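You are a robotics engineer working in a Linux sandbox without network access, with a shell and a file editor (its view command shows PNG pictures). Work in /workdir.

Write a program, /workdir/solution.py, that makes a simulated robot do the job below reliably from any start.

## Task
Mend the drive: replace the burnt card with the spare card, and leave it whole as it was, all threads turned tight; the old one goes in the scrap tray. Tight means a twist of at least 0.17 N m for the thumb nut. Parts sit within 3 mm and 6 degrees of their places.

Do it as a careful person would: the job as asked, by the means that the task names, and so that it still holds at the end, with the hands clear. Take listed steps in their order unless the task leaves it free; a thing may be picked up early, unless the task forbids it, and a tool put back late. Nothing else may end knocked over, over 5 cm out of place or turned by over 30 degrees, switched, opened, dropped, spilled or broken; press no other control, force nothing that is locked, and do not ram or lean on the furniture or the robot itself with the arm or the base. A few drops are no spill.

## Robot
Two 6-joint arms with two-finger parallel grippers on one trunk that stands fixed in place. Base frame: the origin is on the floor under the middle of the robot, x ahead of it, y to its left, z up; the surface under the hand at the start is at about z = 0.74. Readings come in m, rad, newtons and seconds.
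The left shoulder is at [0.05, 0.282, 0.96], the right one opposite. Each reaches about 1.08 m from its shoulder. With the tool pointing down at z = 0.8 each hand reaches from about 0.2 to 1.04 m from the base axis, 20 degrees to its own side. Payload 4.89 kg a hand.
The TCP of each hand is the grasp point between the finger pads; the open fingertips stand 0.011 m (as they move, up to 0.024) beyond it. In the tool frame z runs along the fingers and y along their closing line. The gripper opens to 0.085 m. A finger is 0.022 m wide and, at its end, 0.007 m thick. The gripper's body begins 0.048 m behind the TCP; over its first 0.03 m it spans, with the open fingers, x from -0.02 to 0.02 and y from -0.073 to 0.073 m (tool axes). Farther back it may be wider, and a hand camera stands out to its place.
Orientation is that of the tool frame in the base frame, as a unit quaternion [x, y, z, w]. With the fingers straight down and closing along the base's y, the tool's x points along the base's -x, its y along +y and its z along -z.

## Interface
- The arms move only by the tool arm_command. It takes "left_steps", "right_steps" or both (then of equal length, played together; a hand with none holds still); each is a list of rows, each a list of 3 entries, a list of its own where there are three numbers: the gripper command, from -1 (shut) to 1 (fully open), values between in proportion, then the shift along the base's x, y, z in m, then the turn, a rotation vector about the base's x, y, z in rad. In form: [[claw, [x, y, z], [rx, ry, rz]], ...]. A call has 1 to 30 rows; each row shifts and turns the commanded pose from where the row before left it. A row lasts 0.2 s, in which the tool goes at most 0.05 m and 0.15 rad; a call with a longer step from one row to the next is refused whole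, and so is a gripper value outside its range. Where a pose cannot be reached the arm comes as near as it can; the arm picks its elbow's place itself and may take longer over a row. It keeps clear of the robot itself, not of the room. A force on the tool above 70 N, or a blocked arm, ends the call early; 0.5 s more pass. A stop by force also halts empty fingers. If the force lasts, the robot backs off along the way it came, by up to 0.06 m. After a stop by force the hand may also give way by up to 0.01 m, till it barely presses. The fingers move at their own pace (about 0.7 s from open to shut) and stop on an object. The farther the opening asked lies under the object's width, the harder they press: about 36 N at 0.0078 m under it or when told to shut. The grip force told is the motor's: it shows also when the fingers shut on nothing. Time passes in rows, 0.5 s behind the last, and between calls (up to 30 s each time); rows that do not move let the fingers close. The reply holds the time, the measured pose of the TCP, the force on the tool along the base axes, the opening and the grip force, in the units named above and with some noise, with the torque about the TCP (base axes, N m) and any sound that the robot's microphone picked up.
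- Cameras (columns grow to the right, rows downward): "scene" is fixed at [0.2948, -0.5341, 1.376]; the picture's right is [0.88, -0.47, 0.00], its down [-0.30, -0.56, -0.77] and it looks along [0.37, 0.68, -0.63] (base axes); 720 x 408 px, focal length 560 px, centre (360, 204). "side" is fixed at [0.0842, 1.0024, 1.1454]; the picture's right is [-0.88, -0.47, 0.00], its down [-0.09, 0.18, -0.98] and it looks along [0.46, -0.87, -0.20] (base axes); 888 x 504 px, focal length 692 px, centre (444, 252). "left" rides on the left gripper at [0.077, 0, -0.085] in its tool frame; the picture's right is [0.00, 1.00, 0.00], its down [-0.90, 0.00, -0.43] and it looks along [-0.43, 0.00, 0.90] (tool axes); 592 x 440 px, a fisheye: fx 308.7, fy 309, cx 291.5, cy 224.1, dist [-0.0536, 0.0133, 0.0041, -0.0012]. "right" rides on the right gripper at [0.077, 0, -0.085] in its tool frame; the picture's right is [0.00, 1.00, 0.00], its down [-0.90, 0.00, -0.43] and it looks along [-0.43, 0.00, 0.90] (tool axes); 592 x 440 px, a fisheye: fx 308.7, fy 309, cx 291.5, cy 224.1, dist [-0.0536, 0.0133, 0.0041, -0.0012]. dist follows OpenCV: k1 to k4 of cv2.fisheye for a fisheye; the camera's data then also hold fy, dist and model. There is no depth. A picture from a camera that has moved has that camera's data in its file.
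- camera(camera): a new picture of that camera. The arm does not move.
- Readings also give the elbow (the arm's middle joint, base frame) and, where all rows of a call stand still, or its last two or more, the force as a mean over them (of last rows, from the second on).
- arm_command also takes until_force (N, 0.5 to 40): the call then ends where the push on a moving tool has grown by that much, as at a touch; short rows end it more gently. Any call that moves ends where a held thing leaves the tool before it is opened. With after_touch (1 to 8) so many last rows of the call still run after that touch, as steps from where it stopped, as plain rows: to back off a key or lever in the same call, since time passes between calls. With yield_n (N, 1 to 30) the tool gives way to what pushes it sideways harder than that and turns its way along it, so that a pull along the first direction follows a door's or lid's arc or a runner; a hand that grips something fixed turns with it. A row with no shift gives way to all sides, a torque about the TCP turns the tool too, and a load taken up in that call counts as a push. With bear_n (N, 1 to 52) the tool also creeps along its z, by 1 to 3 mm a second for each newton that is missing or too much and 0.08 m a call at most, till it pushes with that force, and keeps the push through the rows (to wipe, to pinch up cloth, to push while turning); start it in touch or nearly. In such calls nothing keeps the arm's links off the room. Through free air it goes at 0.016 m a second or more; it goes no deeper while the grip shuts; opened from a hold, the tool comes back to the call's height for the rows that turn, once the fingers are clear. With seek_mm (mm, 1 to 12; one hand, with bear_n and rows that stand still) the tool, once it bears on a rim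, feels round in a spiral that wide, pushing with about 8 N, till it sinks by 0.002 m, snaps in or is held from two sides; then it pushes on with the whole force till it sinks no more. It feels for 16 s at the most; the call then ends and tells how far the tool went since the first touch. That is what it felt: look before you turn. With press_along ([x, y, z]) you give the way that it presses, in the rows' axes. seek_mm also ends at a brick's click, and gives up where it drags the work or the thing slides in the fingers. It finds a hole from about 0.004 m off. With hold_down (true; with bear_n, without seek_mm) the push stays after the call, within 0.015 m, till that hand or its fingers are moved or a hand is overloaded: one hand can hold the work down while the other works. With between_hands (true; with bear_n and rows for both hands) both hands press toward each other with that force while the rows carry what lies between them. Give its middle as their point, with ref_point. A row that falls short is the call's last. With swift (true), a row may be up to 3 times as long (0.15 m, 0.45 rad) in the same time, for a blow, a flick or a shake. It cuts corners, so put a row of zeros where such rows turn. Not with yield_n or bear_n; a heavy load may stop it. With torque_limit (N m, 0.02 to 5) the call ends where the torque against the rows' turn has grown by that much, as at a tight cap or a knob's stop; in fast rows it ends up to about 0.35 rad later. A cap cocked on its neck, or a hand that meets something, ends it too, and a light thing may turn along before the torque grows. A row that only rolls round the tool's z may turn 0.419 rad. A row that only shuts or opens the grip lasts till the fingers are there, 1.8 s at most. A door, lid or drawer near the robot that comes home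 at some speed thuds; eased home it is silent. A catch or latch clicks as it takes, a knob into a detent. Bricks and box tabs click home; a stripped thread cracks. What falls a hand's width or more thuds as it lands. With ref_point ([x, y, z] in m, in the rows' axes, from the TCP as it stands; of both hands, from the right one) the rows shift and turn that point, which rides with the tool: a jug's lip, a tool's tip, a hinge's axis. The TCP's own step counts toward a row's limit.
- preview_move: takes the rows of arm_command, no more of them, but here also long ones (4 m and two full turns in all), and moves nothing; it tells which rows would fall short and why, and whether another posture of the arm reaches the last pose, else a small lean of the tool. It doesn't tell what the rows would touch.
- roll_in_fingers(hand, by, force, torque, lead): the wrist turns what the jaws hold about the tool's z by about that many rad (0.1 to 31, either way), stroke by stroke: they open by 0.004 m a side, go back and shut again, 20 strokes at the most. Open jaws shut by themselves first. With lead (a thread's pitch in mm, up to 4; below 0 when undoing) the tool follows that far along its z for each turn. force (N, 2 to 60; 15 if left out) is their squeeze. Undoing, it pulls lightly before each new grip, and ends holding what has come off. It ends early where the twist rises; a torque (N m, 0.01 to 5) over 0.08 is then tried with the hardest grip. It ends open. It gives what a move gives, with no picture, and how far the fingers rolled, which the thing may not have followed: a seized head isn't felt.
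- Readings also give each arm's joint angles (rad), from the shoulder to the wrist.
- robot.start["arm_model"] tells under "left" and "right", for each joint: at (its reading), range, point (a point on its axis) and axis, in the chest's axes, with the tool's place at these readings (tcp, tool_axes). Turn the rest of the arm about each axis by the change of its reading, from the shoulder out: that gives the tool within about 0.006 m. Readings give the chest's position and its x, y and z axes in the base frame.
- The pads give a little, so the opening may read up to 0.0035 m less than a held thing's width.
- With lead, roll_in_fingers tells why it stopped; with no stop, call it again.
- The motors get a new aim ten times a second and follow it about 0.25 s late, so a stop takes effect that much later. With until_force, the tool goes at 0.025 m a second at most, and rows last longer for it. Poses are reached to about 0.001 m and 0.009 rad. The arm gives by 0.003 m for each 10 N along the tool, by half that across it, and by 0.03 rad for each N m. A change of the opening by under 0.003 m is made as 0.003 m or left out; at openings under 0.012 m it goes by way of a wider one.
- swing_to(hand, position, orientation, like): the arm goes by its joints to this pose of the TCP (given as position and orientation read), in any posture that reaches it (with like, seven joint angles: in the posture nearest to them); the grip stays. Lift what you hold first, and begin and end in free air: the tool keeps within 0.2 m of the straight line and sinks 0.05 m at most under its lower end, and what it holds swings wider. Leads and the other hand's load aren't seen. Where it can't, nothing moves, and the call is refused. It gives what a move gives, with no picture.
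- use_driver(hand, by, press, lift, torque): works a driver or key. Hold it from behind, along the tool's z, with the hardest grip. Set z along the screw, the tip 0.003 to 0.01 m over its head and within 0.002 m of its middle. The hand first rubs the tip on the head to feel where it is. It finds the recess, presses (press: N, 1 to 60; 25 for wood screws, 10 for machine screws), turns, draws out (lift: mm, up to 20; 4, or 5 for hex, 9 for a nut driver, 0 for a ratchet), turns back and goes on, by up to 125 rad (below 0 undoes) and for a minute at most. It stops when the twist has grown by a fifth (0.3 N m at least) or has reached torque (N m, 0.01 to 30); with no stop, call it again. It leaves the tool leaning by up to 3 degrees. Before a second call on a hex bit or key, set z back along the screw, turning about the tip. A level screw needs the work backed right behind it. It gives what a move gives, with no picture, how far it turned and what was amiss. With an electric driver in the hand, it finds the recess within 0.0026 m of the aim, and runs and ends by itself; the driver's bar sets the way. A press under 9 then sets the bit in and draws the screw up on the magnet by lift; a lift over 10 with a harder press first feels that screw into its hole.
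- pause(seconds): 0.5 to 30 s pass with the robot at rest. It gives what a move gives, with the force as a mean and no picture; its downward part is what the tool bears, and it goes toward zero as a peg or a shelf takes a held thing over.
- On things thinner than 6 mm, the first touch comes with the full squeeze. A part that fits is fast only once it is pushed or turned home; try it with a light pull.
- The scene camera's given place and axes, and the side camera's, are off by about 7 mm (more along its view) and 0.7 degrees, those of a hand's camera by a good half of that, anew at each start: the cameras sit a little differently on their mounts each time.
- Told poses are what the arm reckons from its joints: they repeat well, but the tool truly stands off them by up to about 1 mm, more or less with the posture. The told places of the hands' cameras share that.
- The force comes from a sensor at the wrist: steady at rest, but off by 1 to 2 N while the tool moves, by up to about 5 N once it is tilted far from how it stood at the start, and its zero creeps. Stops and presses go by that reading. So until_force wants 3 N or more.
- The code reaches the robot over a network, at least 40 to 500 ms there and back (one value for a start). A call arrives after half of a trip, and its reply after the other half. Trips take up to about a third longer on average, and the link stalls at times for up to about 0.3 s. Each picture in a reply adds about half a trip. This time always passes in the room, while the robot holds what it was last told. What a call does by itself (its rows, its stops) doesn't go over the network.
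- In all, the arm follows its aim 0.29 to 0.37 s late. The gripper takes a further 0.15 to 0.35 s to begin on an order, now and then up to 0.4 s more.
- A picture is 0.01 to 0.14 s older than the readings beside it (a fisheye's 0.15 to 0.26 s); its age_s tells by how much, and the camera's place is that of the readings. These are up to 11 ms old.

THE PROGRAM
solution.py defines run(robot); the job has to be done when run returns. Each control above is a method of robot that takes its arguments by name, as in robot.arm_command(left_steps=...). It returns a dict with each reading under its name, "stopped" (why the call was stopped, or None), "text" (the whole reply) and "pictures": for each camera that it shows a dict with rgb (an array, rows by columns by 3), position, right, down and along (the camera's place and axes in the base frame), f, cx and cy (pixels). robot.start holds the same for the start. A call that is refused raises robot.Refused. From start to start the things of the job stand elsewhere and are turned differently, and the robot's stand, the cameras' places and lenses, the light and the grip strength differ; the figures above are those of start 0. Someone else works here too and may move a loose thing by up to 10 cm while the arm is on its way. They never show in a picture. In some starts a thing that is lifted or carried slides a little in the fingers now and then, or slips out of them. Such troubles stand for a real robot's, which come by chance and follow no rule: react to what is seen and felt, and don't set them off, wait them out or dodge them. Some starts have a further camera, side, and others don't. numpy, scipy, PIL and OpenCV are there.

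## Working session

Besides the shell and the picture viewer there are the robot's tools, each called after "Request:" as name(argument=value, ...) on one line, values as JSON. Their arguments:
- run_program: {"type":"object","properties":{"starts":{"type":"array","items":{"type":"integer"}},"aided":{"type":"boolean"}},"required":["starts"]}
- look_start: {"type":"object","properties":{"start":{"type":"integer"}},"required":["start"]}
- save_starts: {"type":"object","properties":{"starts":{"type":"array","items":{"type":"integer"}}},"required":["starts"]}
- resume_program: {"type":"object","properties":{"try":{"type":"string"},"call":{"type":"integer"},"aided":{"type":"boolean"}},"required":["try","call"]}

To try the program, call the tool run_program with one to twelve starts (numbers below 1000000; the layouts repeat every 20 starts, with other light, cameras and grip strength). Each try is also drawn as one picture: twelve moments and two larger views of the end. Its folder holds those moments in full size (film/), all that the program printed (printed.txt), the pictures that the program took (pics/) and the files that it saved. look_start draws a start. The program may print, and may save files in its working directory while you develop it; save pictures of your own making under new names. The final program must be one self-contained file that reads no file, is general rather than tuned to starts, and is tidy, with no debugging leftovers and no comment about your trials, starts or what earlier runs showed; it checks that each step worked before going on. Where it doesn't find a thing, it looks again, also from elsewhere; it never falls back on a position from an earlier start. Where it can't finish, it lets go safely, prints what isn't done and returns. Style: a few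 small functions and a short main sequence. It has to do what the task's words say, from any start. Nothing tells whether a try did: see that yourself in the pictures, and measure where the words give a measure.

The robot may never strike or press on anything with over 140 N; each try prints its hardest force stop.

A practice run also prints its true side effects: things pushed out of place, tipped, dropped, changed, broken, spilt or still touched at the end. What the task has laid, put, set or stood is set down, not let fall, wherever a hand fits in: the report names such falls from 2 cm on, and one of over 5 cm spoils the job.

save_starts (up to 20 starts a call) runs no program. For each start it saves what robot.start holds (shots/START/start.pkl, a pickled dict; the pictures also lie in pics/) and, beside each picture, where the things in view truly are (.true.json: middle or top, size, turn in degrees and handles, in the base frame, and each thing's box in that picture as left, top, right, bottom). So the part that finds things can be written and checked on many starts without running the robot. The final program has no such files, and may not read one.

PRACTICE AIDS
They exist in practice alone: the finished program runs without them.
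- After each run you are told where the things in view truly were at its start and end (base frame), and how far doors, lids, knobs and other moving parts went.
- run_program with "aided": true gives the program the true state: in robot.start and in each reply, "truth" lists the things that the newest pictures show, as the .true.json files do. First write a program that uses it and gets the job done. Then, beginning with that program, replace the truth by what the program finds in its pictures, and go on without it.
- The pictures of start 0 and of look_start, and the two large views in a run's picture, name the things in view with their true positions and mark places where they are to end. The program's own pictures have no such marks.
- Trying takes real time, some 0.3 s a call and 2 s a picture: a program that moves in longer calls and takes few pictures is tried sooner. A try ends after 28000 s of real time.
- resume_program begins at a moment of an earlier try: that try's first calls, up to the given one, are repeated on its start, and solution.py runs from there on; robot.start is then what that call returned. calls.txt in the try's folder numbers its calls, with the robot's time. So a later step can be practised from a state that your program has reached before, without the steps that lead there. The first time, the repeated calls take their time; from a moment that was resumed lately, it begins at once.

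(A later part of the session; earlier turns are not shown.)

Request:
run_program(starts=[1,2,3,5,7,9,12,13,15,16,17,19], aided=true)

```text
start 1: the program ran to its end; ended at 87 s after 75 calls; force stops 0; side effects: none; picture: runs/010_start1/film.png
truly, at the start (base frame, m): fan cover middle [0.609, 0.1, 0.82], turned -90.0 degrees; red card middle [0.604, 0.169, 0.78], turned -90.0 degrees; red card middle [0.604, 0.123, 0.78], turned -90.0 degrees; red card middle [0.604, 0.077, 0.78], turned -90.0 degrees; spare card middle [0.492, -0.074, 0.77], turned -115.0 degrees; thumb nut middle [0.609, 0.21, 0.82], turned -90.0 degrees; thumb nut middle [0.609, -0.01, 0.82], turned -90.0 degrees; burnt card middle [0.604, 0.031, 0.78], turned -90.0 degrees; scrap tray top [0.651, 0.291, 0.744], turned -38.0 degrees; scrap tray middle [0.651, 0.291, 0.754], turned -38.0 degrees; card holder middle [0.497, -0.076, 0.751], turned -115.0 degrees; leaflet middle [0.942, 0.201, 0.873], turned -84.0 degrees
truly, at the end (base frame, m): fan cover middle [0.609, 0.1, 0.82], turned -90.0 degrees; red card middle [0.604, 0.169, 0.78], turned -90.0 degrees; red card middle [0.604, 0.123, 0.78], turned -90.0 degrees; red card middle [0.604, 0.077, 0.78], turned -90.0 degrees; spare card middle [0.49, -0.073, 0.77], turned -115.0 degrees; thumb nut middle [0.609, 0.21, 0.82], turned -90.0 degrees; thumb nut middle [0.609, -0.01, 0.82], turned -90.0 degrees; burnt card middle [0.604, 0.031, 0.78], turned -90.0 degrees; scrap tray top [0.651, 0.291, 0.744], turned -38.0 degrees; card holder middle [0.495, -0.075, 0.751], turned -115.0 degrees; scrap tray middle [0.651, 0.291, 0.754], turned -38.0 degrees
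    gripped spare card [-0.1  0.2 19.3] -115.0 0 [0.744, 0.795] gap 0.0116 33.9  t 46.5
    lifted spare card [-1.   0.7 19.6] -115.0 0 [0.854, 0.906] gap 0.0116 33.9  t 49.0
    over spare card [-0.9  0.8 20. ] -90.0 0 [0.853, 0.905] gap 0.0116 33.5  t 51.8
    back spare card [-0.7  0.3 19.4] -115.0 0 [0.769, 0.821] gap 0.0116 33.8  t 56.0
STOP stopped in row 10 (right hand): the force on the tool changed by as much as was asked; the
down t 59.0 p [0.4921, -0.0737, 0.7896] rv [0.002 0.    1.136] F [-0.2  0.3  1.8] T [0.01, -0.08, 0.02] gap 0.0116 gf 33.5  stopped in row 10 (right hand): the force on the tool changed by as much as was asked; the commanded pose now lies on the row's line, as far along as 
    gripped spare card [ 0.2 -0.1 19.5] -115.0 0 [0.744, 0.796] gap 0.0116 34.3  t 69.9
    lifted spare card [ 0.1 -0.3 19.8] -115.0 0 [0.854, 0.906] gap 0.0116 34.3  t 72.5
    over spare card [-0.5  0.6 19.4] -90.0 0 [0.854, 0.905] gap 0.0116 33.9  t 75.2
    back spare card [-0.   0.1 19.8] -115.0 0 [0.769, 0.821] gap 0.0116 33.5  t 79.4
STOP stopped in row 10 (right hand): the force on the tool changed by as much as was asked; the
down t 82.5 p [0.491, -0.073, 0.7894] rv [0.    0.    1.141] F [-0.2 -0.1  2.1] T [0.03, -0.07, 0.0] gap 0.0116 gf 34.2  stopped in row 10 (right hand): the force on the tool changed by as much as was asked; the commanded pose now lies on the row's line, as far along as

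start 2: the program ran to its end; ended at 78 s after 75 calls; force stops 0; side effects: none; picture: runs/010_start2/film.png
truly, at the start (base frame, m): fan cover middle [0.709, 0.0, 0.82], turned -90.0 degrees; red card middle [0.704, 0.069, 0.78], turned -90.0 degrees; red card middle [0.704, 0.023, 0.78], turned -90.0 degrees; red card middle [0.704, -0.023, 0.78], turned -90.0 degrees; spare card middle [0.605, -0.144, 0.77], turned -91.0 degrees; thumb nut middle [0.709, 0.11, 0.82], turned -90.0 degrees; thumb nut middle [0.709, -0.11, 0.82], turned -90.0 degrees; burnt card middle [0.704, -0.069, 0.78], turned -90.0 degrees; scrap tray top [0.694, 0.23, 0.744], turned -90.0 degrees; card holder middle [0.61, -0.144, 0.751], turned -91.0 degrees; scrap tray middle [0.694, 0.23, 0.754], turned -90.0 degrees; leaflet middle [0.888, -0.046, 0.873], turned -89.0 degrees
truly, at the end (base frame, m): fan cover middle [0.709, 0.0, 0.82], turned -90.0 degrees; red card middle [0.704, 0.069, 0.78], turned -90.0 degrees; red card middle [0.704, 0.023, 0.78], turned -90.0 degrees; red card middle [0.704, -0.023, 0.78], turned -90.0 degrees; spare card middle [0.603, -0.143, 0.77], turned -91.0 degrees; thumb nut middle [0.709, 0.11, 0.82], turned -90.0 degrees; thumb nut middle [0.709, -0.11, 0.82], turned -90.0 degrees; burnt card middle [0.704, -0.069, 0.78], turned -90.0 degrees; scrap tray top [0.694, 0.23, 0.744], turned -90.0 degrees; card holder middle [0.608, -0.144, 0.751], turned -91.0 degrees; leaflet middle [0.888, -0.046, 0.873], turned -89.0 degrees; scrap tray middle [0.694, 0.23, 0.754], turned -90.0 degrees
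    gripped spare card [ 0.1 -0.5 19.1] -91.0 0 [0.744, 0.796] gap 0.0116 44.5  t 40.5
    lifted spare card [ 0.2 -0.6 19.9] -91.0 0 [0.855, 0.906] gap 0.0116 44.7  t 42.8
    over spare card [-0.1  0.1 19.4] -90.0 0 [0.854, 0.906] gap 0.0116 44.8  t 45.4
    back spare card [ 0.5 -0.5 19.2] -91.0 0 [0.77, 0.822] gap 0.0116 44.6  t 49.2
STOP stopped in row 11 (right hand): the force on the tool changed by as much as was asked; the
down t 52.2 p [0.6043, -0.1434, 0.7893] rv [0.    0.002 1.557] F [0.4 0.  0.9] T [0.02, 0.0, 0.02] gap 0.0116 gf 44.8  stopped in row 11 (right hand): the force on the tool changed by as much as was asked; the commanded pose now lies on the row's line, as far along as 
    gripped spare card [ 0.5 -0.  18.8] -91.0 0 [0.744, 0.796] gap 0.0116 45.4  t 62.2
    lifted spare card [ 0.5 -0.4 19.5] -91.0 0 [0.855, 0.906] gap 0.0116 44.7  t 64.5
    over spare card [ 1.4  0.2 19.1] -90.0 0 [0.854, 0.906] gap 0.0116 44.8  t 67.3
    back spare card [ 1.3 -0.2 18.9] -91.0 0 [0.77, 0.822] gap 0.0116 45.3  t 71.1
STOP stopped in row 10 (right hand): the force on the tool changed by as much as was asked; the
down t 73.9 p [0.6033, -0.1424, 0.7889] rv [0.    0.002 1.557] F [0.2 0.  1.1] T [0.0, -0.02, 0.02] gap 0.0116 gf 44.5  stopped in row 10 (right hand): the force on the tool changed by as much as was asked; the commanded pose now lies on the row's line, as far along as

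start 3: the program ran to its end; ended at 94 s after 75 calls; force stops 0; side effects: none; picture: runs/010_start3/film.png
truly, at the start (base frame, m): fan cover middle [0.659, 0.05, 0.82], turned -90.0 degrees; red card middle [0.654, 0.119, 0.78], turned -90.0 degrees; red card middle [0.654, 0.073, 0.78], turned -90.0 degrees; red card middle [0.654, 0.027, 0.78], turned -90.0 degrees; spare card middle [0.541, -0.106, 0.77], turned -59.0 degrees; thumb nut middle [0.659, 0.16, 0.82], turned -90.0 degrees; thumb nut middle [0.659, -0.06, 0.82], turned -90.0 degrees; burnt card middle [0.654, -0.019, 0.78], turned -90.0 degrees; scrap tray top [0.677, 0.248, 0.744], turned 88.0 degrees; card holder middle [0.546, -0.103, 0.751], turned -59.0 degrees; scrap tray middle [0.677, 0.248, 0.754], turned 88.0 degrees
truly, at the end (base frame, m): fan cover middle [0.659, 0.05, 0.82], turned -90.0 degrees; red card middle [0.654, 0.119, 0.78], turned -90.0 degrees; red card middle [0.654, 0.073, 0.78], turned -90.0 degrees; red card middle [0.654, 0.027, 0.78], turned -90.0 degrees; spare card middle [0.539, -0.107, 0.77], turned -59.0 degrees; thumb nut middle [0.659, 0.16, 0.82], turned -90.0 degrees; thumb nut middle [0.659, -0.06, 0.82], turned -90.0 degrees; burnt card middle [0.654, -0.019, 0.78], turned -90.0 degrees; scrap tray top [0.677, 0.248, 0.744], turned 88.0 degrees; card holder middle [0.544, -0.104, 0.751], turned -59.0 degrees; leaflet middle [0.881, -0.026, 0.873], turned -89.0 degrees; scrap tray middle [0.677, 0.248, 0.754], turned 88.0 degrees
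    gripped spare card [ 0.9  0.3 19.3] -59.0 0 [0.744, 0.795] gap 0.0115 34.7  t 50.0
    lifted spare card [ 1.4 -0.4 19.4] -59.0 0 [0.854, 0.906] gap 0.0115 35.0  t 52.9
    over spare card [ 1.6 -0.4 19.1] -90.0 0 [0.854, 0.905] gap 0.0115 34.7  t 56.0
    back spare card [ 0.9  0.2 19.7] -59.0 0 [0.769, 0.821] gap 0.0115 34.7  t 60.5
STOP stopped in row 10 (right hand): the force on the tool changed by as much as was asked; the
down t 63.6 p [0.5396, -0.1048, 0.7893] rv [-0.    -0.     2.112] F [-0.2  0.3  1.5] T [-0.02, -0.08, 0.02] gap 0.0115 gf 34.1  stopped in row 10 (right hand): the force on the tool changed by as much as was asked; the commanded pose now lies on the row's line, as far along as 
    gripped spare card [ 1.8  0.4 19.4] -59.0 0 [0.744, 0.796] gap 0.0115 35.4  t 75.7
    lifted spare card [ 1.1 -0.  19.1] -59.0 0 [0.855, 0.906] gap 0.0115 35.2  t 78.5
    over spare card [ 1.7 -0.2 19.8] -90.0 0 [0.854, 0.906] gap 0.0115 34.9  t 81.5
    back spare card [ 1.6 -0.5 19. ] -59.0 0 [0.77, 0.821] gap 0.0115 34.6  t 86.1
STOP stopped in row 10 (right hand): the force on the tool changed by as much as was asked; the
down t 89.4 p [0.5387, -0.1052, 0.7892] rv [-0.     0.002  2.106] F [-0.1  1.   1.3] T [-0.12, -0.08, 0.01] gap 0.0115 gf 35.0  stopped in row 10 (right hand): the force on the tool changed by as much as was asked; the commanded pose now lies on the row's line, as far along as

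start 5: the program ran to its end; ended at 87 s after 75 calls; force stops 0; side effects: none; picture: runs/010_start5/film.png
truly, at the start (base frame, m): fan cover middle [0.609, -0.05, 0.82], turned -90.0 degrees; red card middle [0.604, 0.019, 0.78], turned -90.0 degrees; red card middle [0.604, -0.027, 0.78], turned -90.0 degrees; red card middle [0.604, -0.073, 0.78], turned -90.0 degrees; spare card middle [0.654, -0.268, 0.77], turned -94.0 degrees; thumb nut middle [0.609, 0.06, 0.82], turned -90.0 degrees; thumb nut middle [0.609, -0.16, 0.82], turned -90.0 degrees; burnt card middle [0.604, -0.119, 0.78], turned -90.0 degrees; scrap tray top [0.594, 0.18, 0.744], turned -90.0 degrees; scrap tray middle [0.594, 0.18, 0.754], turned -90.0 degrees; card holder middle [0.659, -0.268, 0.751], turned -94.0 degrees; leaflet middle [0.84, -0.111, 0.873], turned -83.0 degrees
truly, at the end (base frame, m): fan cover middle [0.609, -0.05, 0.82], turned -90.0 degrees; red card middle [0.604, 0.019, 0.78], turned -90.0 degrees; red card middle [0.604, -0.027, 0.78], turned -90.0 degrees; red card middle [0.604, -0.073, 0.78], turned -90.0 degrees; spare card middle [0.65, -0.268, 0.77], turned -94.0 degrees; thumb nut middle [0.609, 0.06, 0.82], turned -90.0 degrees; thumb nut middle [0.609, -0.16, 0.82], turned -90.0 degrees; burnt card middle [0.604, -0.119, 0.78], turned -90.0 degrees; scrap tray top [0.594, 0.18, 0.744], turned -90.0 degrees; card holder middle [0.656, -0.268, 0.751], turned -94.0 degrees; leaflet middle [0.84, -0.111, 0.873], turned -83.0 degrees; scrap tray middle [0.594, 0.18, 0.754], turned -90.0 degrees
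    gripped spare card [ 0.6  0.4 19.9] -94.0 0 [0.744, 0.795] gap 0.0115 38.8  t 45.6
    lifted spare card [ 0.6  0.3 19.9] -94.0 0 [0.854, 0.905] gap 0.0115 38.8  t 48.2
    over spare card [ 0.6  0.4 20.4] -90.0 0 [0.854, 0.906] gap 0.0115 39.1  t 51.1
    back spare card [ 0.5  0.8 20.6] -94.0 0 [0.77, 0.821] gap 0.0115 38.9  t 55.3
STOP stopped in row 10 (right hand): the force on the tool changed by as much as was asked; the
down t 58.3 p [0.6531, -0.2675, 0.79] rv [-0.002 -0.002  1.504] F [0.8 0.2 1.4] T [-0.02, 0.08, 0.0] gap 0.0115 gf 39.1  stopped in row 10 (right hand): the force on the tool changed by as much as was asked; the commanded pose now lies on the row's line, as far along as 
    gripped spare card [ 0.5  0.5 19.6] -94.0 1 [0.744, 0.796] gap 0.0115 38.6  t 69.6
    lifted spare card [ 0.5  0.1 20. ] -94.0 0 [0.854, 0.906] gap 0.0115 38.9  t 72.2
    over spare card [-0.2  0.7 19.9] -90.0 0 [0.854, 0.906] gap 0.0115 38.5  t 75.1
    back spare card [ 0.4 -0.  19. ] -94.0 1 [0.77, 0.821] gap 0.0115 39.0  t 79.4
STOP stopped in row 10 (right hand): the force on the tool changed by as much as was asked; the
down t 82.5 p [0.6515, -0.2675, 0.7895] rv [0.002 0.002 1.504] F [0.3 0.  1.9] T [0.01, -0.01, 0.0] gap 0.0115 gf 38.5  stopped in row 10 (right hand): the force on the tool changed by as much as was asked; the commanded pose now lies on the row's line, as far along as

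start 7: the program ran to its end; ended at 100 s after 75 calls; force stops 0; side effects: none; picture: runs/010_start7/film.png
truly, at the start (base frame, m): fan cover middle [0.609, 0.0, 0.82], turned -90.0 degrees; red card middle [0.604, 0.069, 0.78], turned -90.0 degrees; red card middle [0.604, 0.023, 0.78], turned -90.0 degrees; red card middle [0.604, -0.023, 0.78], turned -90.0 degrees; spare card middle [0.51, -0.179, 0.77], turned -59.0 degrees; thumb nut middle [0.609, 0.11, 0.82], turned -90.0 degrees; thumb nut middle [0.609, -0.11, 0.82], turned -90.0 degrees; burnt card middle [0.604, -0.069, 0.78], turned -90.0 degrees; scrap tray top [0.617, 0.203, 0.744], turned 159.0 degrees; card holder middle [0.515, -0.176, 0.751], turned -59.0 degrees; scrap tray middle [0.617, 0.203, 0.754], turned 159.0 degrees
truly, at the end (base frame, m): fan cover middle [0.609, 0.0, 0.82], turned -90.0 degrees; red card middle [0.604, 0.069, 0.78], turned -90.0 degrees; red card middle [0.604, 0.023, 0.78], turned -90.0 degrees; red card middle [0.604, -0.023, 0.78], turned -90.0 degrees; spare card middle [0.509, -0.179, 0.77], turned -59.0 degrees; thumb nut middle [0.609, 0.11, 0.82], turned -90.0 degrees; thumb nut middle [0.609, -0.11, 0.82], turned -90.0 degrees; burnt card middle [0.604, -0.069, 0.78], turned -90.0 degrees; scrap tray top [0.617, 0.203, 0.744], turned 159.0 degrees; card holder middle [0.514, -0.176, 0.751], turned -59.0 degrees; scrap tray middle [0.617, 0.203, 0.754], turned 159.0 degrees; leaflet middle [0.935, -0.046, 0.873], turned -87.0 degrees
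    gripped spare card [ 0.4 -0.5 18.7] -59.0 0 [0.744, 0.796] gap 0.0115 39.9  t 52.0
    lifted spare card [-0.6 -0.3 19. ] -59.0 0 [0.854, 0.906] gap 0.0115 40.0  t 55.2
    over spare card [ 0.1 -0.5 18.8] -90.0 0 [0.854, 0.906] gap 0.0115 39.8  t 58.5
    back spare card [ 0.1 -0.6 18.5] -59.0 0 [0.77, 0.821] gap 0.0115 39.7  t 63.4
STOP stopped in row 10 (right hand): the force on the tool changed by as much as was asked; the
down t 66.8 p [0.5095, -0.1791, 0.7887] rv [-0.002 -0.     2.11 ] F [ 0.2 -0.2  1.3] T [0.09, -0.04, 0.0] gap 0.0115 gf 40.3  stopped in row 10 (right hand): the force on the tool changed by as much as was asked; the commanded pose now lies on the row's line, as far along as 
    gripped spare card [-0.  -1.  19.4] -59.0 0 [0.744, 0.795] gap 0.0115 40.0  t 79.8
    lifted spare card [-0.  -0.7 19.1] -59.0 0 [0.855, 0.906] gap 0.0115 39.7  t 82.9
    over spare card [-0.2 -0.8 19.4] -90.0 0 [0.854, 0.906] gap 0.0115 39.9  t 86.3
    back spare card [-0.3 -0.2 19. ] -59.0 0 [0.77, 0.822] gap 0.0115 39.7  t 91.2
STOP stopped in row 10 (right hand): the force on the tool changed by as much as was asked; the
down t 94.6 p [0.5091, -0.1794, 0.7891] rv [-0.002 -0.     2.112] F [ 0.3 -0.3  1. ] T [0.07, -0.02, 0.0] gap 0.0115 gf 39.5  stopped in row 10 (right hand): the force on the tool changed by as much as was asked; the commanded pose now lies on the row's line, as far along as

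start 9: the program ran to its end; ended at 81 s after 75 calls; force stops 0; side effects: none; picture: runs/010_start9/film.png
truly, at the start (base frame, m): fan cover middle [0.559, -0.05, 0.82], turned -90.0 degrees; red card middle [0.554, 0.019, 0.78], turned -90.0 degrees; red card middle [0.554, -0.027, 0.78], turned -90.0 degrees; red card middle [0.554, -0.073, 0.78], turned -90.0 degrees; spare card middle [0.423, -0.173, 0.77], turned -98.0 degrees; thumb nut middle [0.559, 0.06, 0.82], turned -90.0 degrees; thumb nut middle [0.559, -0.16, 0.82], turned -90.0 degrees; burnt card middle [0.554, -0.119, 0.78], turned -90.0 degrees; scrap tray top [0.544, 0.18, 0.744], turned -90.0 degrees; scrap tray middle [0.544, 0.18, 0.754], turned -90.0 degrees; leaflet middle [0.784, -0.022, 0.873], turned -107.0 degrees; card holder middle [0.428, -0.174, 0.751], turned -98.0 degrees
truly, at the end (base frame, m): fan cover middle [0.559, -0.05, 0.82], turned -90.0 degrees; red card middle [0.554, 0.019, 0.78], turned -90.0 degrees; red card middle [0.554, -0.027, 0.78], turned -90.0 degrees; red card middle [0.554, -0.073, 0.78], turned -90.0 degrees; spare card middle [0.422, -0.173, 0.77], turned -98.0 degrees; thumb nut middle [0.559, 0.06, 0.82], turned -90.0 degrees; thumb nut middle [0.559, -0.16, 0.82], turned -90.0 degrees; burnt card middle [0.554, -0.119, 0.78], turned -90.0 degrees; scrap tray top [0.544, 0.18, 0.744], turned -90.0 degrees; card holder middle [0.427, -0.173, 0.751], turned -98.0 degrees; leaflet middle [0.784, -0.022, 0.873], turned -107.0 degrees; scrap tray middle [0.544, 0.18, 0.754], turned -90.0 degrees
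    gripped spare card [-0.   0.3 19.3] -98.0 0 [0.744, 0.796] gap 0.0116 36.0  t 42.4
    lifted spare card [ 0.2  0.2 20. ] -98.0 0 [0.855, 0.906] gap 0.0116 35.8  t 44.8
    over spare card [-0.2 -0.4 19.9] -90.0 0 [0.855, 0.906] gap 0.0116 35.8  t 47.5
    back spare card [-0.4  0.4 19.7] -98.0 0 [0.769, 0.821] gap 0.0116 36.0  t 51.6
STOP stopped in row 10 (right hand): the force on the tool changed by as much as was asked; the
down t 54.5 p [0.4228, -0.1732, 0.7893] rv [0.002 0.    1.428] F [0.2 0.  2. ] T [0.0, -0.05, 0.02] gap 0.0116 gf 36.1  stopped in row 10 (right hand): the force on the tool changed by as much as was asked; the commanded pose now lies on the row's line, as far along as 
    gripped spare card [-0.5 -0.4 19.4] -98.0 0 [0.744, 0.796] gap 0.0116 35.4  t 65.1
    lifted spare card [-0.5 -0.5 20. ] -98.0 0 [0.855, 0.906] gap 0.0116 35.8  t 67.6
    over spare card [-0.5 -0.1 19.8] -90.0 0 [0.854, 0.906] gap 0.0116 36.1  t 70.2
    back spare card [-0.3 -0.5 19.9] -98.0 0 [0.769, 0.821] gap 0.0116 35.3  t 74.1
STOP stopped in row 10 (right hand): the force on the tool changed by as much as was asked; the
down t 77.0 p [0.4218, -0.1729, 0.7894] rv [ 0.    -0.002  1.434] F [0.2 0.2 1. ] T [0.01, -0.06, 0.04] gap 0.0116 gf 35.5  stopped in row 10 (right hand): the force on the tool changed by as much as was asked; the commanded pose now lies on the row's line, as far along as

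start 12: the program ran to its end; ended at 93 s after 75 calls; force stops 0; side effects: none; picture: runs/010_start12/film.png
truly, at the start (base frame, m): fan cover middle [0.609, 0.05, 0.82], turned -90.0 degrees; red card middle [0.604, 0.119, 0.78], turned -90.0 degrees; red card middle [0.604, 0.073, 0.78], turned -90.0 degrees; red card middle [0.604, 0.027, 0.78], turned -90.0 degrees; spare card middle [0.562, -0.17, 0.77], turned -85.0 degrees; thumb nut middle [0.609, 0.16, 0.82], turned -90.0 degrees; thumb nut middle [0.609, -0.06, 0.82], turned -90.0 degrees; burnt card middle [0.604, -0.019, 0.78], turned -90.0 degrees; scrap tray top [0.594, 0.28, 0.744], turned -90.0 degrees; card holder middle [0.567, -0.169, 0.751], turned -85.0 degrees; scrap tray middle [0.594, 0.28, 0.754], turned -90.0 degrees; leaflet middle [0.879, 0.115, 0.873], turned -82.0 degrees
truly, at the end (base frame, m): fan cover middle [0.609, 0.05, 0.82], turned -90.0 degrees; red card middle [0.604, 0.119, 0.78], turned -90.0 degrees; red card middle [0.604, 0.073, 0.78], turned -90.0 degrees; red card middle [0.604, 0.027, 0.78], turned -90.0 degrees; spare card middle [0.561, -0.171, 0.77], turned -85.0 degrees; thumb nut middle [0.609, 0.16, 0.82], turned -90.0 degrees; thumb nut middle [0.609, -0.06, 0.82], turned -90.0 degrees; burnt card middle [0.604, -0.019, 0.78], turned -90.0 degrees; scrap tray top [0.594, 0.28, 0.744], turned -90.0 degrees; card holder middle [0.567, -0.17, 0.751], turned -85.0 degrees; scrap tray middle [0.594, 0.28, 0.754], turned -90.0 degrees; leaflet middle [0.879, 0.115, 0.873], turned -82.0 degrees
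    gripped spare card [ 0.5  0.4 19. ] -85.0 0 [0.744, 0.796] gap 0.0117 39.6  t 48.5
    lifted spare card [ 0.4  0.2 19.6] -85.0 0 [0.855, 0.906] gap 0.0117 40.0  t 51.4
    over spare card [ 0.1  0.  19.5] -90.0 0 [0.854, 0.906] gap 0.0117 40.0  t 54.7
    back spare card [-0.1  0.3 19.5] -85.0 0 [0.769, 0.821] gap 0.0117 39.6  t 59.2
STOP stopped in row 11 (right hand): the force on the tool changed by as much as was asked; the
down t 62.7 p [0.5627, -0.17, 0.789] rv [-0.002 -0.002  1.66 ] F [ 0.3 -0.3  1.2] T [0.09, 0.0, -0.01] gap 0.0117 gf 39.3  stopped in row 11 (right hand): the force on the tool changed by as much as was asked; the commanded pose now lies on the row's line, as far along as 
    gripped spare card [ 0.1  0.  19.1] -85.0 0 [0.744, 0.795] gap 0.0117 40.2  t 74.7
    lifted spare card [ 0.1 -0.3 19.7] -85.0 0 [0.854, 0.906] gap 0.0117 39.9  t 77.6
    over spare card [-0.2 -0.2 19.8] -90.0 0 [0.854, 0.906] gap 0.0117 39.4  t 80.7
    back spare card [ 0.2  0.3 19.9] -85.0 0 [0.769, 0.821] gap 0.0117 39.8  t 85.2
STOP stopped in row 10 (right hand): the force on the tool changed by as much as was asked; the
down t 88.6 p [0.5626, -0.1697, 0.7894] rv [ 0.002 -0.004  1.66 ] F [0.8 0.  1.5] T [0.06, 0.02, -0.02] gap 0.0117 gf 39.6  stopped in row 10 (right hand): the force on the tool changed by as much as was asked; the commanded pose now lies on the row's line, as far along as

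start 13: the program ran to its end; ended at 89 s after 75 calls; force stops 0; side effects: none; picture: runs/010_start13/film.png
truly, at the start (base frame, m): fan cover middle [0.609, 0.05, 0.82], turned -90.0 degrees; red card middle [0.604, 0.119, 0.78], turned -90.0 degrees; red card middle [0.604, 0.073, 0.78], turned -90.0 degrees; red card middle [0.604, 0.027, 0.78], turned -90.0 degrees; spare card middle [0.575, -0.145, 0.77], turned -72.0 degrees; thumb nut middle [0.609, 0.16, 0.82], turned -90.0 degrees; thumb nut middle [0.609, -0.06, 0.82], turned -90.0 degrees; burnt card middle [0.604, -0.019, 0.78], turned -90.0 degrees; scrap tray top [0.706, -0.016, 0.744], turned 177.0 degrees; card holder middle [0.581, -0.144, 0.751], turned -72.0 degrees; scrap tray middle [0.706, -0.016, 0.754], turned 177.0 degrees
truly, at the end (base frame, m): fan cover middle [0.609, 0.05, 0.82], turned -90.0 degrees; red card middle [0.604, 0.119, 0.78], turned -90.0 degrees; red card middle [0.604, 0.073, 0.78], turned -90.0 degrees; red card middle [0.604, 0.027, 0.78], turned -90.0 degrees; spare card middle [0.573, -0.146, 0.77], turned -72.0 degrees; thumb nut middle [0.609, 0.16, 0.82], turned -90.0 degrees; thumb nut middle [0.609, -0.06, 0.82], turned -90.0 degrees; burnt card middle [0.604, -0.019, 0.78], turned -90.0 degrees; scrap tray top [0.706, -0.016, 0.744], turned 177.0 degrees; card holder middle [0.578, -0.144, 0.751], turned -72.0 degrees; scrap tray middle [0.706, -0.016, 0.754], turned 177.0 degrees; leaflet middle [0.895, -0.036, 0.873], turned -94.0 degrees
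    gripped spare card [ 1.6  1.1 20.1] -72.0 0 [0.744, 0.796] gap 0.0115 38.5  t 46.8
    lifted spare card [ 1.7  0.9 20.4] -72.0 0 [0.854, 0.906] gap 0.0115 37.9  t 49.5
    over spare card [ 1.5  0.3 20.3] -90.0 0 [0.854, 0.906] gap 0.0115 37.4  t 52.5
    back spare card [ 1.4  0.2 20.5] -72.0 0 [0.769, 0.821] gap 0.0115 37.7  t 56.8
STOP stopped in row 10 (right hand): the force on the tool changed by as much as was asked; the
down t 59.9 p [0.5747, -0.1443, 0.7901] rv [-0.002  0.005  1.887] F [0.7 0.  1.4] T [0.04, 0.04, 0.02] gap 0.0115 gf 38.2  stopped in row 10 (right hand): the force on the tool changed by as much as was asked; the commanded pose now lies on the row's line, as far along as 
    gripped spare card [ 0.2  0.6 19.7] -72.0 0 [0.744, 0.796] gap 0.0115 38.2  t 71.8
    lifted spare card [ 0.6  0.5 19.8] -72.0 0 [0.854, 0.906] gap 0.0115 38.1  t 74.4
    over spare card [ 0.7  0.3 19.9] -90.0 0 [0.854, 0.905] gap 0.0115 38.0  t 77.3
    back spare card [ 0.3  0.8 20.1] -72.0 0 [0.769, 0.821] gap 0.0115 38.2  t 81.6
STOP stopped in row 10 (right hand): the force on the tool changed by as much as was asked; the
down t 84.8 p [0.5737, -0.1451, 0.7899] rv [-0.005  0.002  1.885] F [0.5 0.3 1.3] T [-0.03, 0.01, 0.03] gap 0.0115 gf 38.2  stopped in row 10 (right hand): the force on the tool changed by as much as was asked; the commanded pose now lies on the row's line, as far along as

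start 15: the program ran to its end; ended at 82 s after 75 calls; force stops 0; side effects: none; picture: runs/010_start15/film.png
truly, at the start (base frame, m): fan cover middle [0.609, -0.1, 0.82], turned -90.0 degrees; red card middle [0.604, -0.031, 0.78], turned -90.0 degrees; red card middle [0.604, -0.077, 0.78], turned -90.0 degrees; red card middle [0.604, -0.123, 0.78], turned -90.0 degrees; spare card middle [0.645, -0.332, 0.77], turned -127.0 degrees; thumb nut middle [0.609, 0.01, 0.82], turned -90.0 degrees; thumb nut middle [0.609, -0.21, 0.82], turned -90.0 degrees; burnt card middle [0.604, -0.169, 0.78], turned -90.0 degrees; scrap tray top [0.594, 0.13, 0.744], turned -90.0 degrees; scrap tray middle [0.594, 0.13, 0.754], turned -90.0 degrees; card holder middle [0.649, -0.336, 0.751], turned -127.0 degrees; leaflet middle [0.842, 0.007, 0.873], turned -87.0 degrees
truly, at the end (base frame, m): fan cover middle [0.609, -0.1, 0.82], turned -90.0 degrees; red card middle [0.604, -0.031, 0.78], turned -90.0 degrees; red card middle [0.604, -0.077, 0.78], turned -90.0 degrees; red card middle [0.604, -0.123, 0.78], turned -90.0 degrees; spare card middle [0.644, -0.331, 0.77], turned -127.0 degrees; thumb nut middle [0.609, 0.01, 0.82], turned -90.0 degrees; thumb nut middle [0.609, -0.21, 0.82], turned -90.0 degrees; burnt card middle [0.604, -0.169, 0.78], turned -90.0 degrees; scrap tray top [0.594, 0.13, 0.744], turned -90.0 degrees; card holder middle [0.648, -0.335, 0.751], turned -127.0 degrees; leaflet middle [0.842, 0.007, 0.873], turned -87.0 degrees
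    gripped spare card [-0.2  0.  19.6] -127.0 0 [0.744, 0.795] gap 0.0115 43.5  t 42.4
    lifted spare card [-0.2 -0.4 19.8] -127.0 0 [0.855, 0.906] gap 0.0115 44.1  t 44.9
    over spare card [-0.1  0.2 23.6] -90.0 0 [0.85, 0.902] gap 0.0115 43.8  t 47.7
    back spare card [-0.3  0.4 23.6] -127.0 0 [0.765, 0.817] gap 0.0115 43.3  t 51.9
STOP stopped in row 9 (right hand): the force on the tool changed by as much as was asked; the 
down t 54.5 p [0.6448, -0.3324, 0.7935] rv [ 0.002 -0.004  0.925] F [0.2 0.7 0.7] T [-0.09, -0.03, 0.02] gap 0.0115 gf 43.5  stopped in row 9 (right hand): the force on the tool changed by as much as was asked; the commanded pose now lies on the row's line, as far along as t
    gripped spare card [-1.4  0.1 19.6] -127.0 0 [0.744, 0.795] gap 0.0115 43.8  t 65.0
    lifted spare card [-1.   0.4 19.9] -127.0 0 [0.854, 0.906] gap 0.0115 43.8  t 67.4
    over spare card [-1.1  0.4 20.2] -90.0 0 [0.855, 0.906] gap 0.0115 44.1  t 70.2
    back spare card [-1.6  0.1 19.4] -127.0 0 [0.77, 0.822] gap 0.0115 43.9  t 74.5
STOP stopped in row 10 (right hand): the force on the tool changed by as much as was asked; the
down t 77.7 p [0.6433, -0.3323, 0.7894] rv [ 0.002 -0.004  0.929] F [0.2 0.4 0.2] T [-0.05, -0.03, 0.02] gap 0.0115 gf 43.6  stopped in row 10 (right hand): the force on the tool changed by as much as was asked; the commanded pose now lies on the row's line, as far along as

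start 16: the program ran to its end; ended at 106 s after 75 calls; force stops 0; side effects: none; picture: runs/010_start16/film.png
truly, at the start (base frame, m): fan cover middle [0.609, -0.05, 0.82], turned -90.0 degrees; red card middle [0.604, 0.019, 0.78], turned -90.0 degrees; red card middle [0.604, -0.027, 0.78], turned -90.0 degrees; red card middle [0.604, -0.073, 0.78], turned -90.0 degrees; spare card middle [0.703, -0.127, 0.77], turned -97.0 degrees; thumb nut middle [0.609, 0.06, 0.82], turned -90.0 degrees; thumb nut middle [0.609, -0.16, 0.82], turned -90.0 degrees; burnt card middle [0.604, -0.119, 0.78], turned -90.0 degrees; scrap tray top [0.584, 0.148, 0.744], turned -170.0 degrees; scrap tray middle [0.584, 0.148, 0.754], turned -170.0 degrees; card holder middle [0.708, -0.128, 0.751], turned -97.0 degrees; leaflet middle [0.881, 0.059, 0.873], turned -95.0 degrees
truly, at the end (base frame, m): fan cover middle [0.609, -0.05, 0.82], turned -90.0 degrees; red card middle [0.604, 0.019, 0.78], turned -90.0 degrees; red card middle [0.604, -0.027, 0.78], turned -90.0 degrees; red card middle [0.604, -0.073, 0.78], turned -90.0 degrees; spare card middle [0.701, -0.127, 0.77], turned -97.0 degrees; thumb nut middle [0.609, 0.06, 0.82], turned -90.0 degrees; thumb nut middle [0.609, -0.16, 0.82], turned -90.0 degrees; burnt card middle [0.604, -0.119, 0.78], turned -90.0 degrees; scrap tray top [0.584, 0.148, 0.744], turned -170.0 degrees; card holder middle [0.707, -0.128, 0.751], turned -97.0 degrees; leaflet middle [0.881, 0.059, 0.873], turned -95.0 degrees; scrap tray middle [0.584, 0.148, 0.754], turned -170.0 degrees
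    gripped spare card [-0.3 -0.4 19.8] -97.0 0 [0.744, 0.795] gap 0.0115 41.5  t 54.6
    lifted spare card [-0.3 -0.4 20.1] -97.0 0 [0.854, 0.906] gap 0.0115 42.1  t 58.1
    over spare card [-0.1 -0.7 19.9] -90.0 0 [0.854, 0.906] gap 0.0115 41.6  t 61.6
    back spare card [ 0.5  0.4 20.3] -97.0 0 [0.77, 0.821] gap 0.0115 41.4  t 66.8
STOP stopped in row 10 (right hand): the force on the tool changed by as much as was asked; the
down t 70.4 p [0.7026, -0.1273, 0.7898] rv [0.    0.002 1.446] F [0.7 0.3 1.7] T [-0.03, 0.04, 0.01] gap 0.0115 gf 41.5  stopped in row 10 (right hand): the force on the tool changed by as much as was asked; the commanded pose now lies on the row's line, as far along as 
    gripped spare card [-0.3 -0.5 19.4] -97.0 0 [0.744, 0.795] gap 0.0115 41.9  t 84.5
    lifted spare card [-0.6 -0.2 19.6] -97.0 0 [0.854, 0.905] gap 0.0115 41.4  t 88.0
    over spare card [-0.3 -0.4 19.5] -90.0 0 [0.854, 0.905] gap 0.0115 41.9  t 91.5
    back spare card [-0.1 -0.2 20. ] -97.0 0 [0.769, 0.821] gap 0.0115 42.1  t 96.7
STOP stopped in row 10 (right hand): the force on the tool changed by as much as was asked; the
down t 100.3 p [0.7022, -0.1271, 0.7897] rv [-0.002 -0.002  1.449] F [0.6 0.1 2. ] T [-0.04, 0.08, 0.0] gap 0.0115 gf 41.6  stopped in row 10 (right hand): the force on the tool changed by as much as was asked; the commanded pose now lies on the row's line, as far along as

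start 17: the program ran to its end; ended at 85 s after 75 calls; force stops 0; side effects: none; picture: runs/010_start17/film.png
truly, at the start (base frame, m): fan cover middle [0.609, 0.05, 0.82], turned -90.0 degrees; red card middle [0.604, 0.119, 0.78], turned -90.0 degrees; red card middle [0.604, 0.073, 0.78], turned -90.0 degrees; red card middle [0.604, 0.027, 0.78], turned -90.0 degrees; spare card middle [0.448, -0.029, 0.77], turned -120.0 degrees; thumb nut middle [0.609, 0.16, 0.82], turned -90.0 degrees; thumb nut middle [0.609, -0.06, 0.82], turned -90.0 degrees; burnt card middle [0.604, -0.019, 0.78], turned -90.0 degrees; scrap tray top [0.614, 0.252, 0.744], turned -158.0 degrees; scrap tray middle [0.614, 0.252, 0.754], turned -158.0 degrees; card holder middle [0.453, -0.032, 0.751], turned -120.0 degrees; leaflet middle [0.845, 0.01, 0.873], turned -92.0 degrees
truly, at the end (base frame, m): fan cover middle [0.609, 0.05, 0.82], turned -90.0 degrees; red card middle [0.604, 0.119, 0.78], turned -90.0 degrees; red card middle [0.604, 0.073, 0.78], turned -90.0 degrees; red card middle [0.604, 0.027, 0.78], turned -90.0 degrees; spare card middle [0.445, -0.027, 0.77], turned -120.0 degrees; thumb nut middle [0.609, 0.16, 0.82], turned -90.0 degrees; thumb nut middle [0.609, -0.06, 0.82], turned -90.0 degrees; burnt card middle [0.604, -0.019, 0.78], turned -90.0 degrees; scrap tray top [0.614, 0.252, 0.744], turned -158.0 degrees; card holder middle [0.45, -0.029, 0.751], turned -120.0 degrees; scrap tray middle [0.614, 0.252, 0.754], turned -158.0 degrees; leaflet middle [0.845, 0.01, 0.873], turned -92.0 degrees
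    gripped spare card [-0.4  0.9 19.2] -120.0 0 [0.744, 0.795] gap 0.0116 46.7  t 44.3
    lifted spare card [-0.2  0.8 19.5] -120.0 0 [0.854, 0.906] gap 0.0116 46.5  t 47.0
    over spare card [ 0.2  0.3 18.9] -90.0 0 [0.854, 0.905] gap 0.0116 47.0  t 49.8
    back spare card [-0.4  0.1 19.4] -120.0 0 [0.769, 0.821] gap 0.0116 46.5  t 54.2
STOP stopped in row 10 (right hand): the force on the tool changed by as much as was asked; the
down t 57.2 p [0.4478, -0.0285, 0.7893] rv [0.    0.002 1.047] F [-0.4  1.   1.9] T [-0.13, -0.13, 0.0] gap 0.0116 gf 46.6  stopped in row 10 (right hand): the force on the tool changed by as much as was asked; the commanded pose now lies on the row's line, as far along as 
    gripped spare card [-0.7  0.5 19.7] -120.0 0 [0.744, 0.795] gap 0.0116 46.5  t 68.6
    lifted spare card [-0.4  0.6 19.6] -120.0 0 [0.854, 0.906] gap 0.0116 47.3  t 71.2
    over spare card [-0.8  0.3 19.6] -90.0 0 [0.854, 0.905] gap 0.0116 47.3  t 74.1
    back spare card [-0.2  1.1 19.6] -120.0 0 [0.769, 0.82] gap 0.0116 46.9  t 78.4
STOP stopped in row 8 (right hand): the force on the tool changed by as much as was asked; the 
down t 80.8 p [0.4467, -0.0278, 0.7984] rv [ 0.002 -0.004  1.047] F [-0.7  1.1  0.5] T [-0.17, -0.11, -0.01] gap 0.0116 gf 47.0  stopped in row 8 (right hand): the force on the tool changed by as much as was asked; the commanded pose now lies on the row's line, as far along as t

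start 19: the program ran to its end; ended at 78 s after 75 calls; force stops 0; side effects: none; picture: runs/010_start19/film.png
truly, at the start (base frame, m): fan cover middle [0.659, 0.0, 0.82], turned -90.0 degrees; red card middle [0.654, 0.069, 0.78], turned -90.0 degrees; red card middle [0.654, 0.023, 0.78], turned -90.0 degrees; red card middle [0.654, -0.023, 0.78], turned -90.0 degrees; spare card middle [0.496, -0.168, 0.77], turned -99.0 degrees; thumb nut middle [0.659, 0.11, 0.82], turned -90.0 degrees; thumb nut middle [0.659, -0.11, 0.82], turned -90.0 degrees; burnt card middle [0.654, -0.069, 0.78], turned -90.0 degrees; scrap tray top [0.714, 0.189, 0.744], turned -1.0 degrees; scrap tray middle [0.714, 0.189, 0.754], turned -1.0 degrees; card holder middle [0.502, -0.169, 0.751], turned -99.0 degrees
truly, at the end (base frame, m): fan cover middle [0.659, 0.0, 0.82], turned -90.0 degrees; red card middle [0.654, 0.069, 0.78], turned -90.0 degrees; red card middle [0.654, 0.023, 0.78], turned -90.0 degrees; red card middle [0.654, -0.023, 0.78], turned -90.0 degrees; spare card middle [0.494, -0.167, 0.77], turned -99.0 degrees; thumb nut middle [0.659, 0.11, 0.82], turned -90.0 degrees; thumb nut middle [0.659, -0.11, 0.82], turned -90.0 degrees; burnt card middle [0.654, -0.069, 0.78], turned -90.0 degrees; scrap tray top [0.714, 0.189, 0.744], turned -1.0 degrees; card holder middle [0.499, -0.168, 0.751], turned -99.0 degrees; scrap tray middle [0.714, 0.189, 0.754], turned -1.0 degrees
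    gripped spare card [ 0.7  1.  19.9] -99.0 0 [0.744, 0.795] gap 0.0117 39.6  t 40.1
    lifted spare card [ 0.4  0.  20.3] -99.0 0 [0.854, 0.906] gap 0.0117 40.4  t 42.4
    over spare card [-0.1  0.8 20.4] -90.0 0 [0.854, 0.906] gap 0.0117 39.7  t 46.8
    back spare card [ 0.4  0.7 20.4] -99.0 0 [0.769, 0.821] gap 0.0117 40.6  t 50.6
STOP stopped in row 10 (right hand): the force on the tool changed by as much as was asked; the
down t 53.4 p [0.4961, -0.1674, 0.7897] rv [-0.004  0.     1.415] F [0.3 0.  1.3] T [0.01, -0.01, 0.03] gap 0.0117 gf 40.0  stopped in row 10 (right hand): the force on the tool changed by as much as was asked; the commanded pose now lies on the row's line, as far along as 
    gripped spare card [ 0.5  0.9 19.3] -99.0 0 [0.744, 0.795] gap 0.0117 40.4  t 63.1
    lifted spare card [ 0.5  0.4 19.8] -99.0 0 [0.855, 0.906] gap 0.0117 40.0  t 65.3
    over spare card [ 0.1  0.7 19.7] -90.0 0 [0.854, 0.906] gap 0.0117 39.6  t 67.9
    back spare card [ 0.3  1.  19.1] -99.0 0 [0.77, 0.821] gap 0.0117 40.5  t 71.8
STOP stopped in row 10 (right hand): the force on the tool changed by as much as was asked; the
down t 74.6 p [0.4957, -0.1674, 0.7893] rv [-0.002  0.002  1.415] F [-0.1  0.6  1.1] T [-0.11, -0.01, 0.0] gap 0.0117 gf 39.7  stopped in row 10 (right hand): the force on the tool changed by as much as was asked; the commanded pose now lies on the row's line, as far along as
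```

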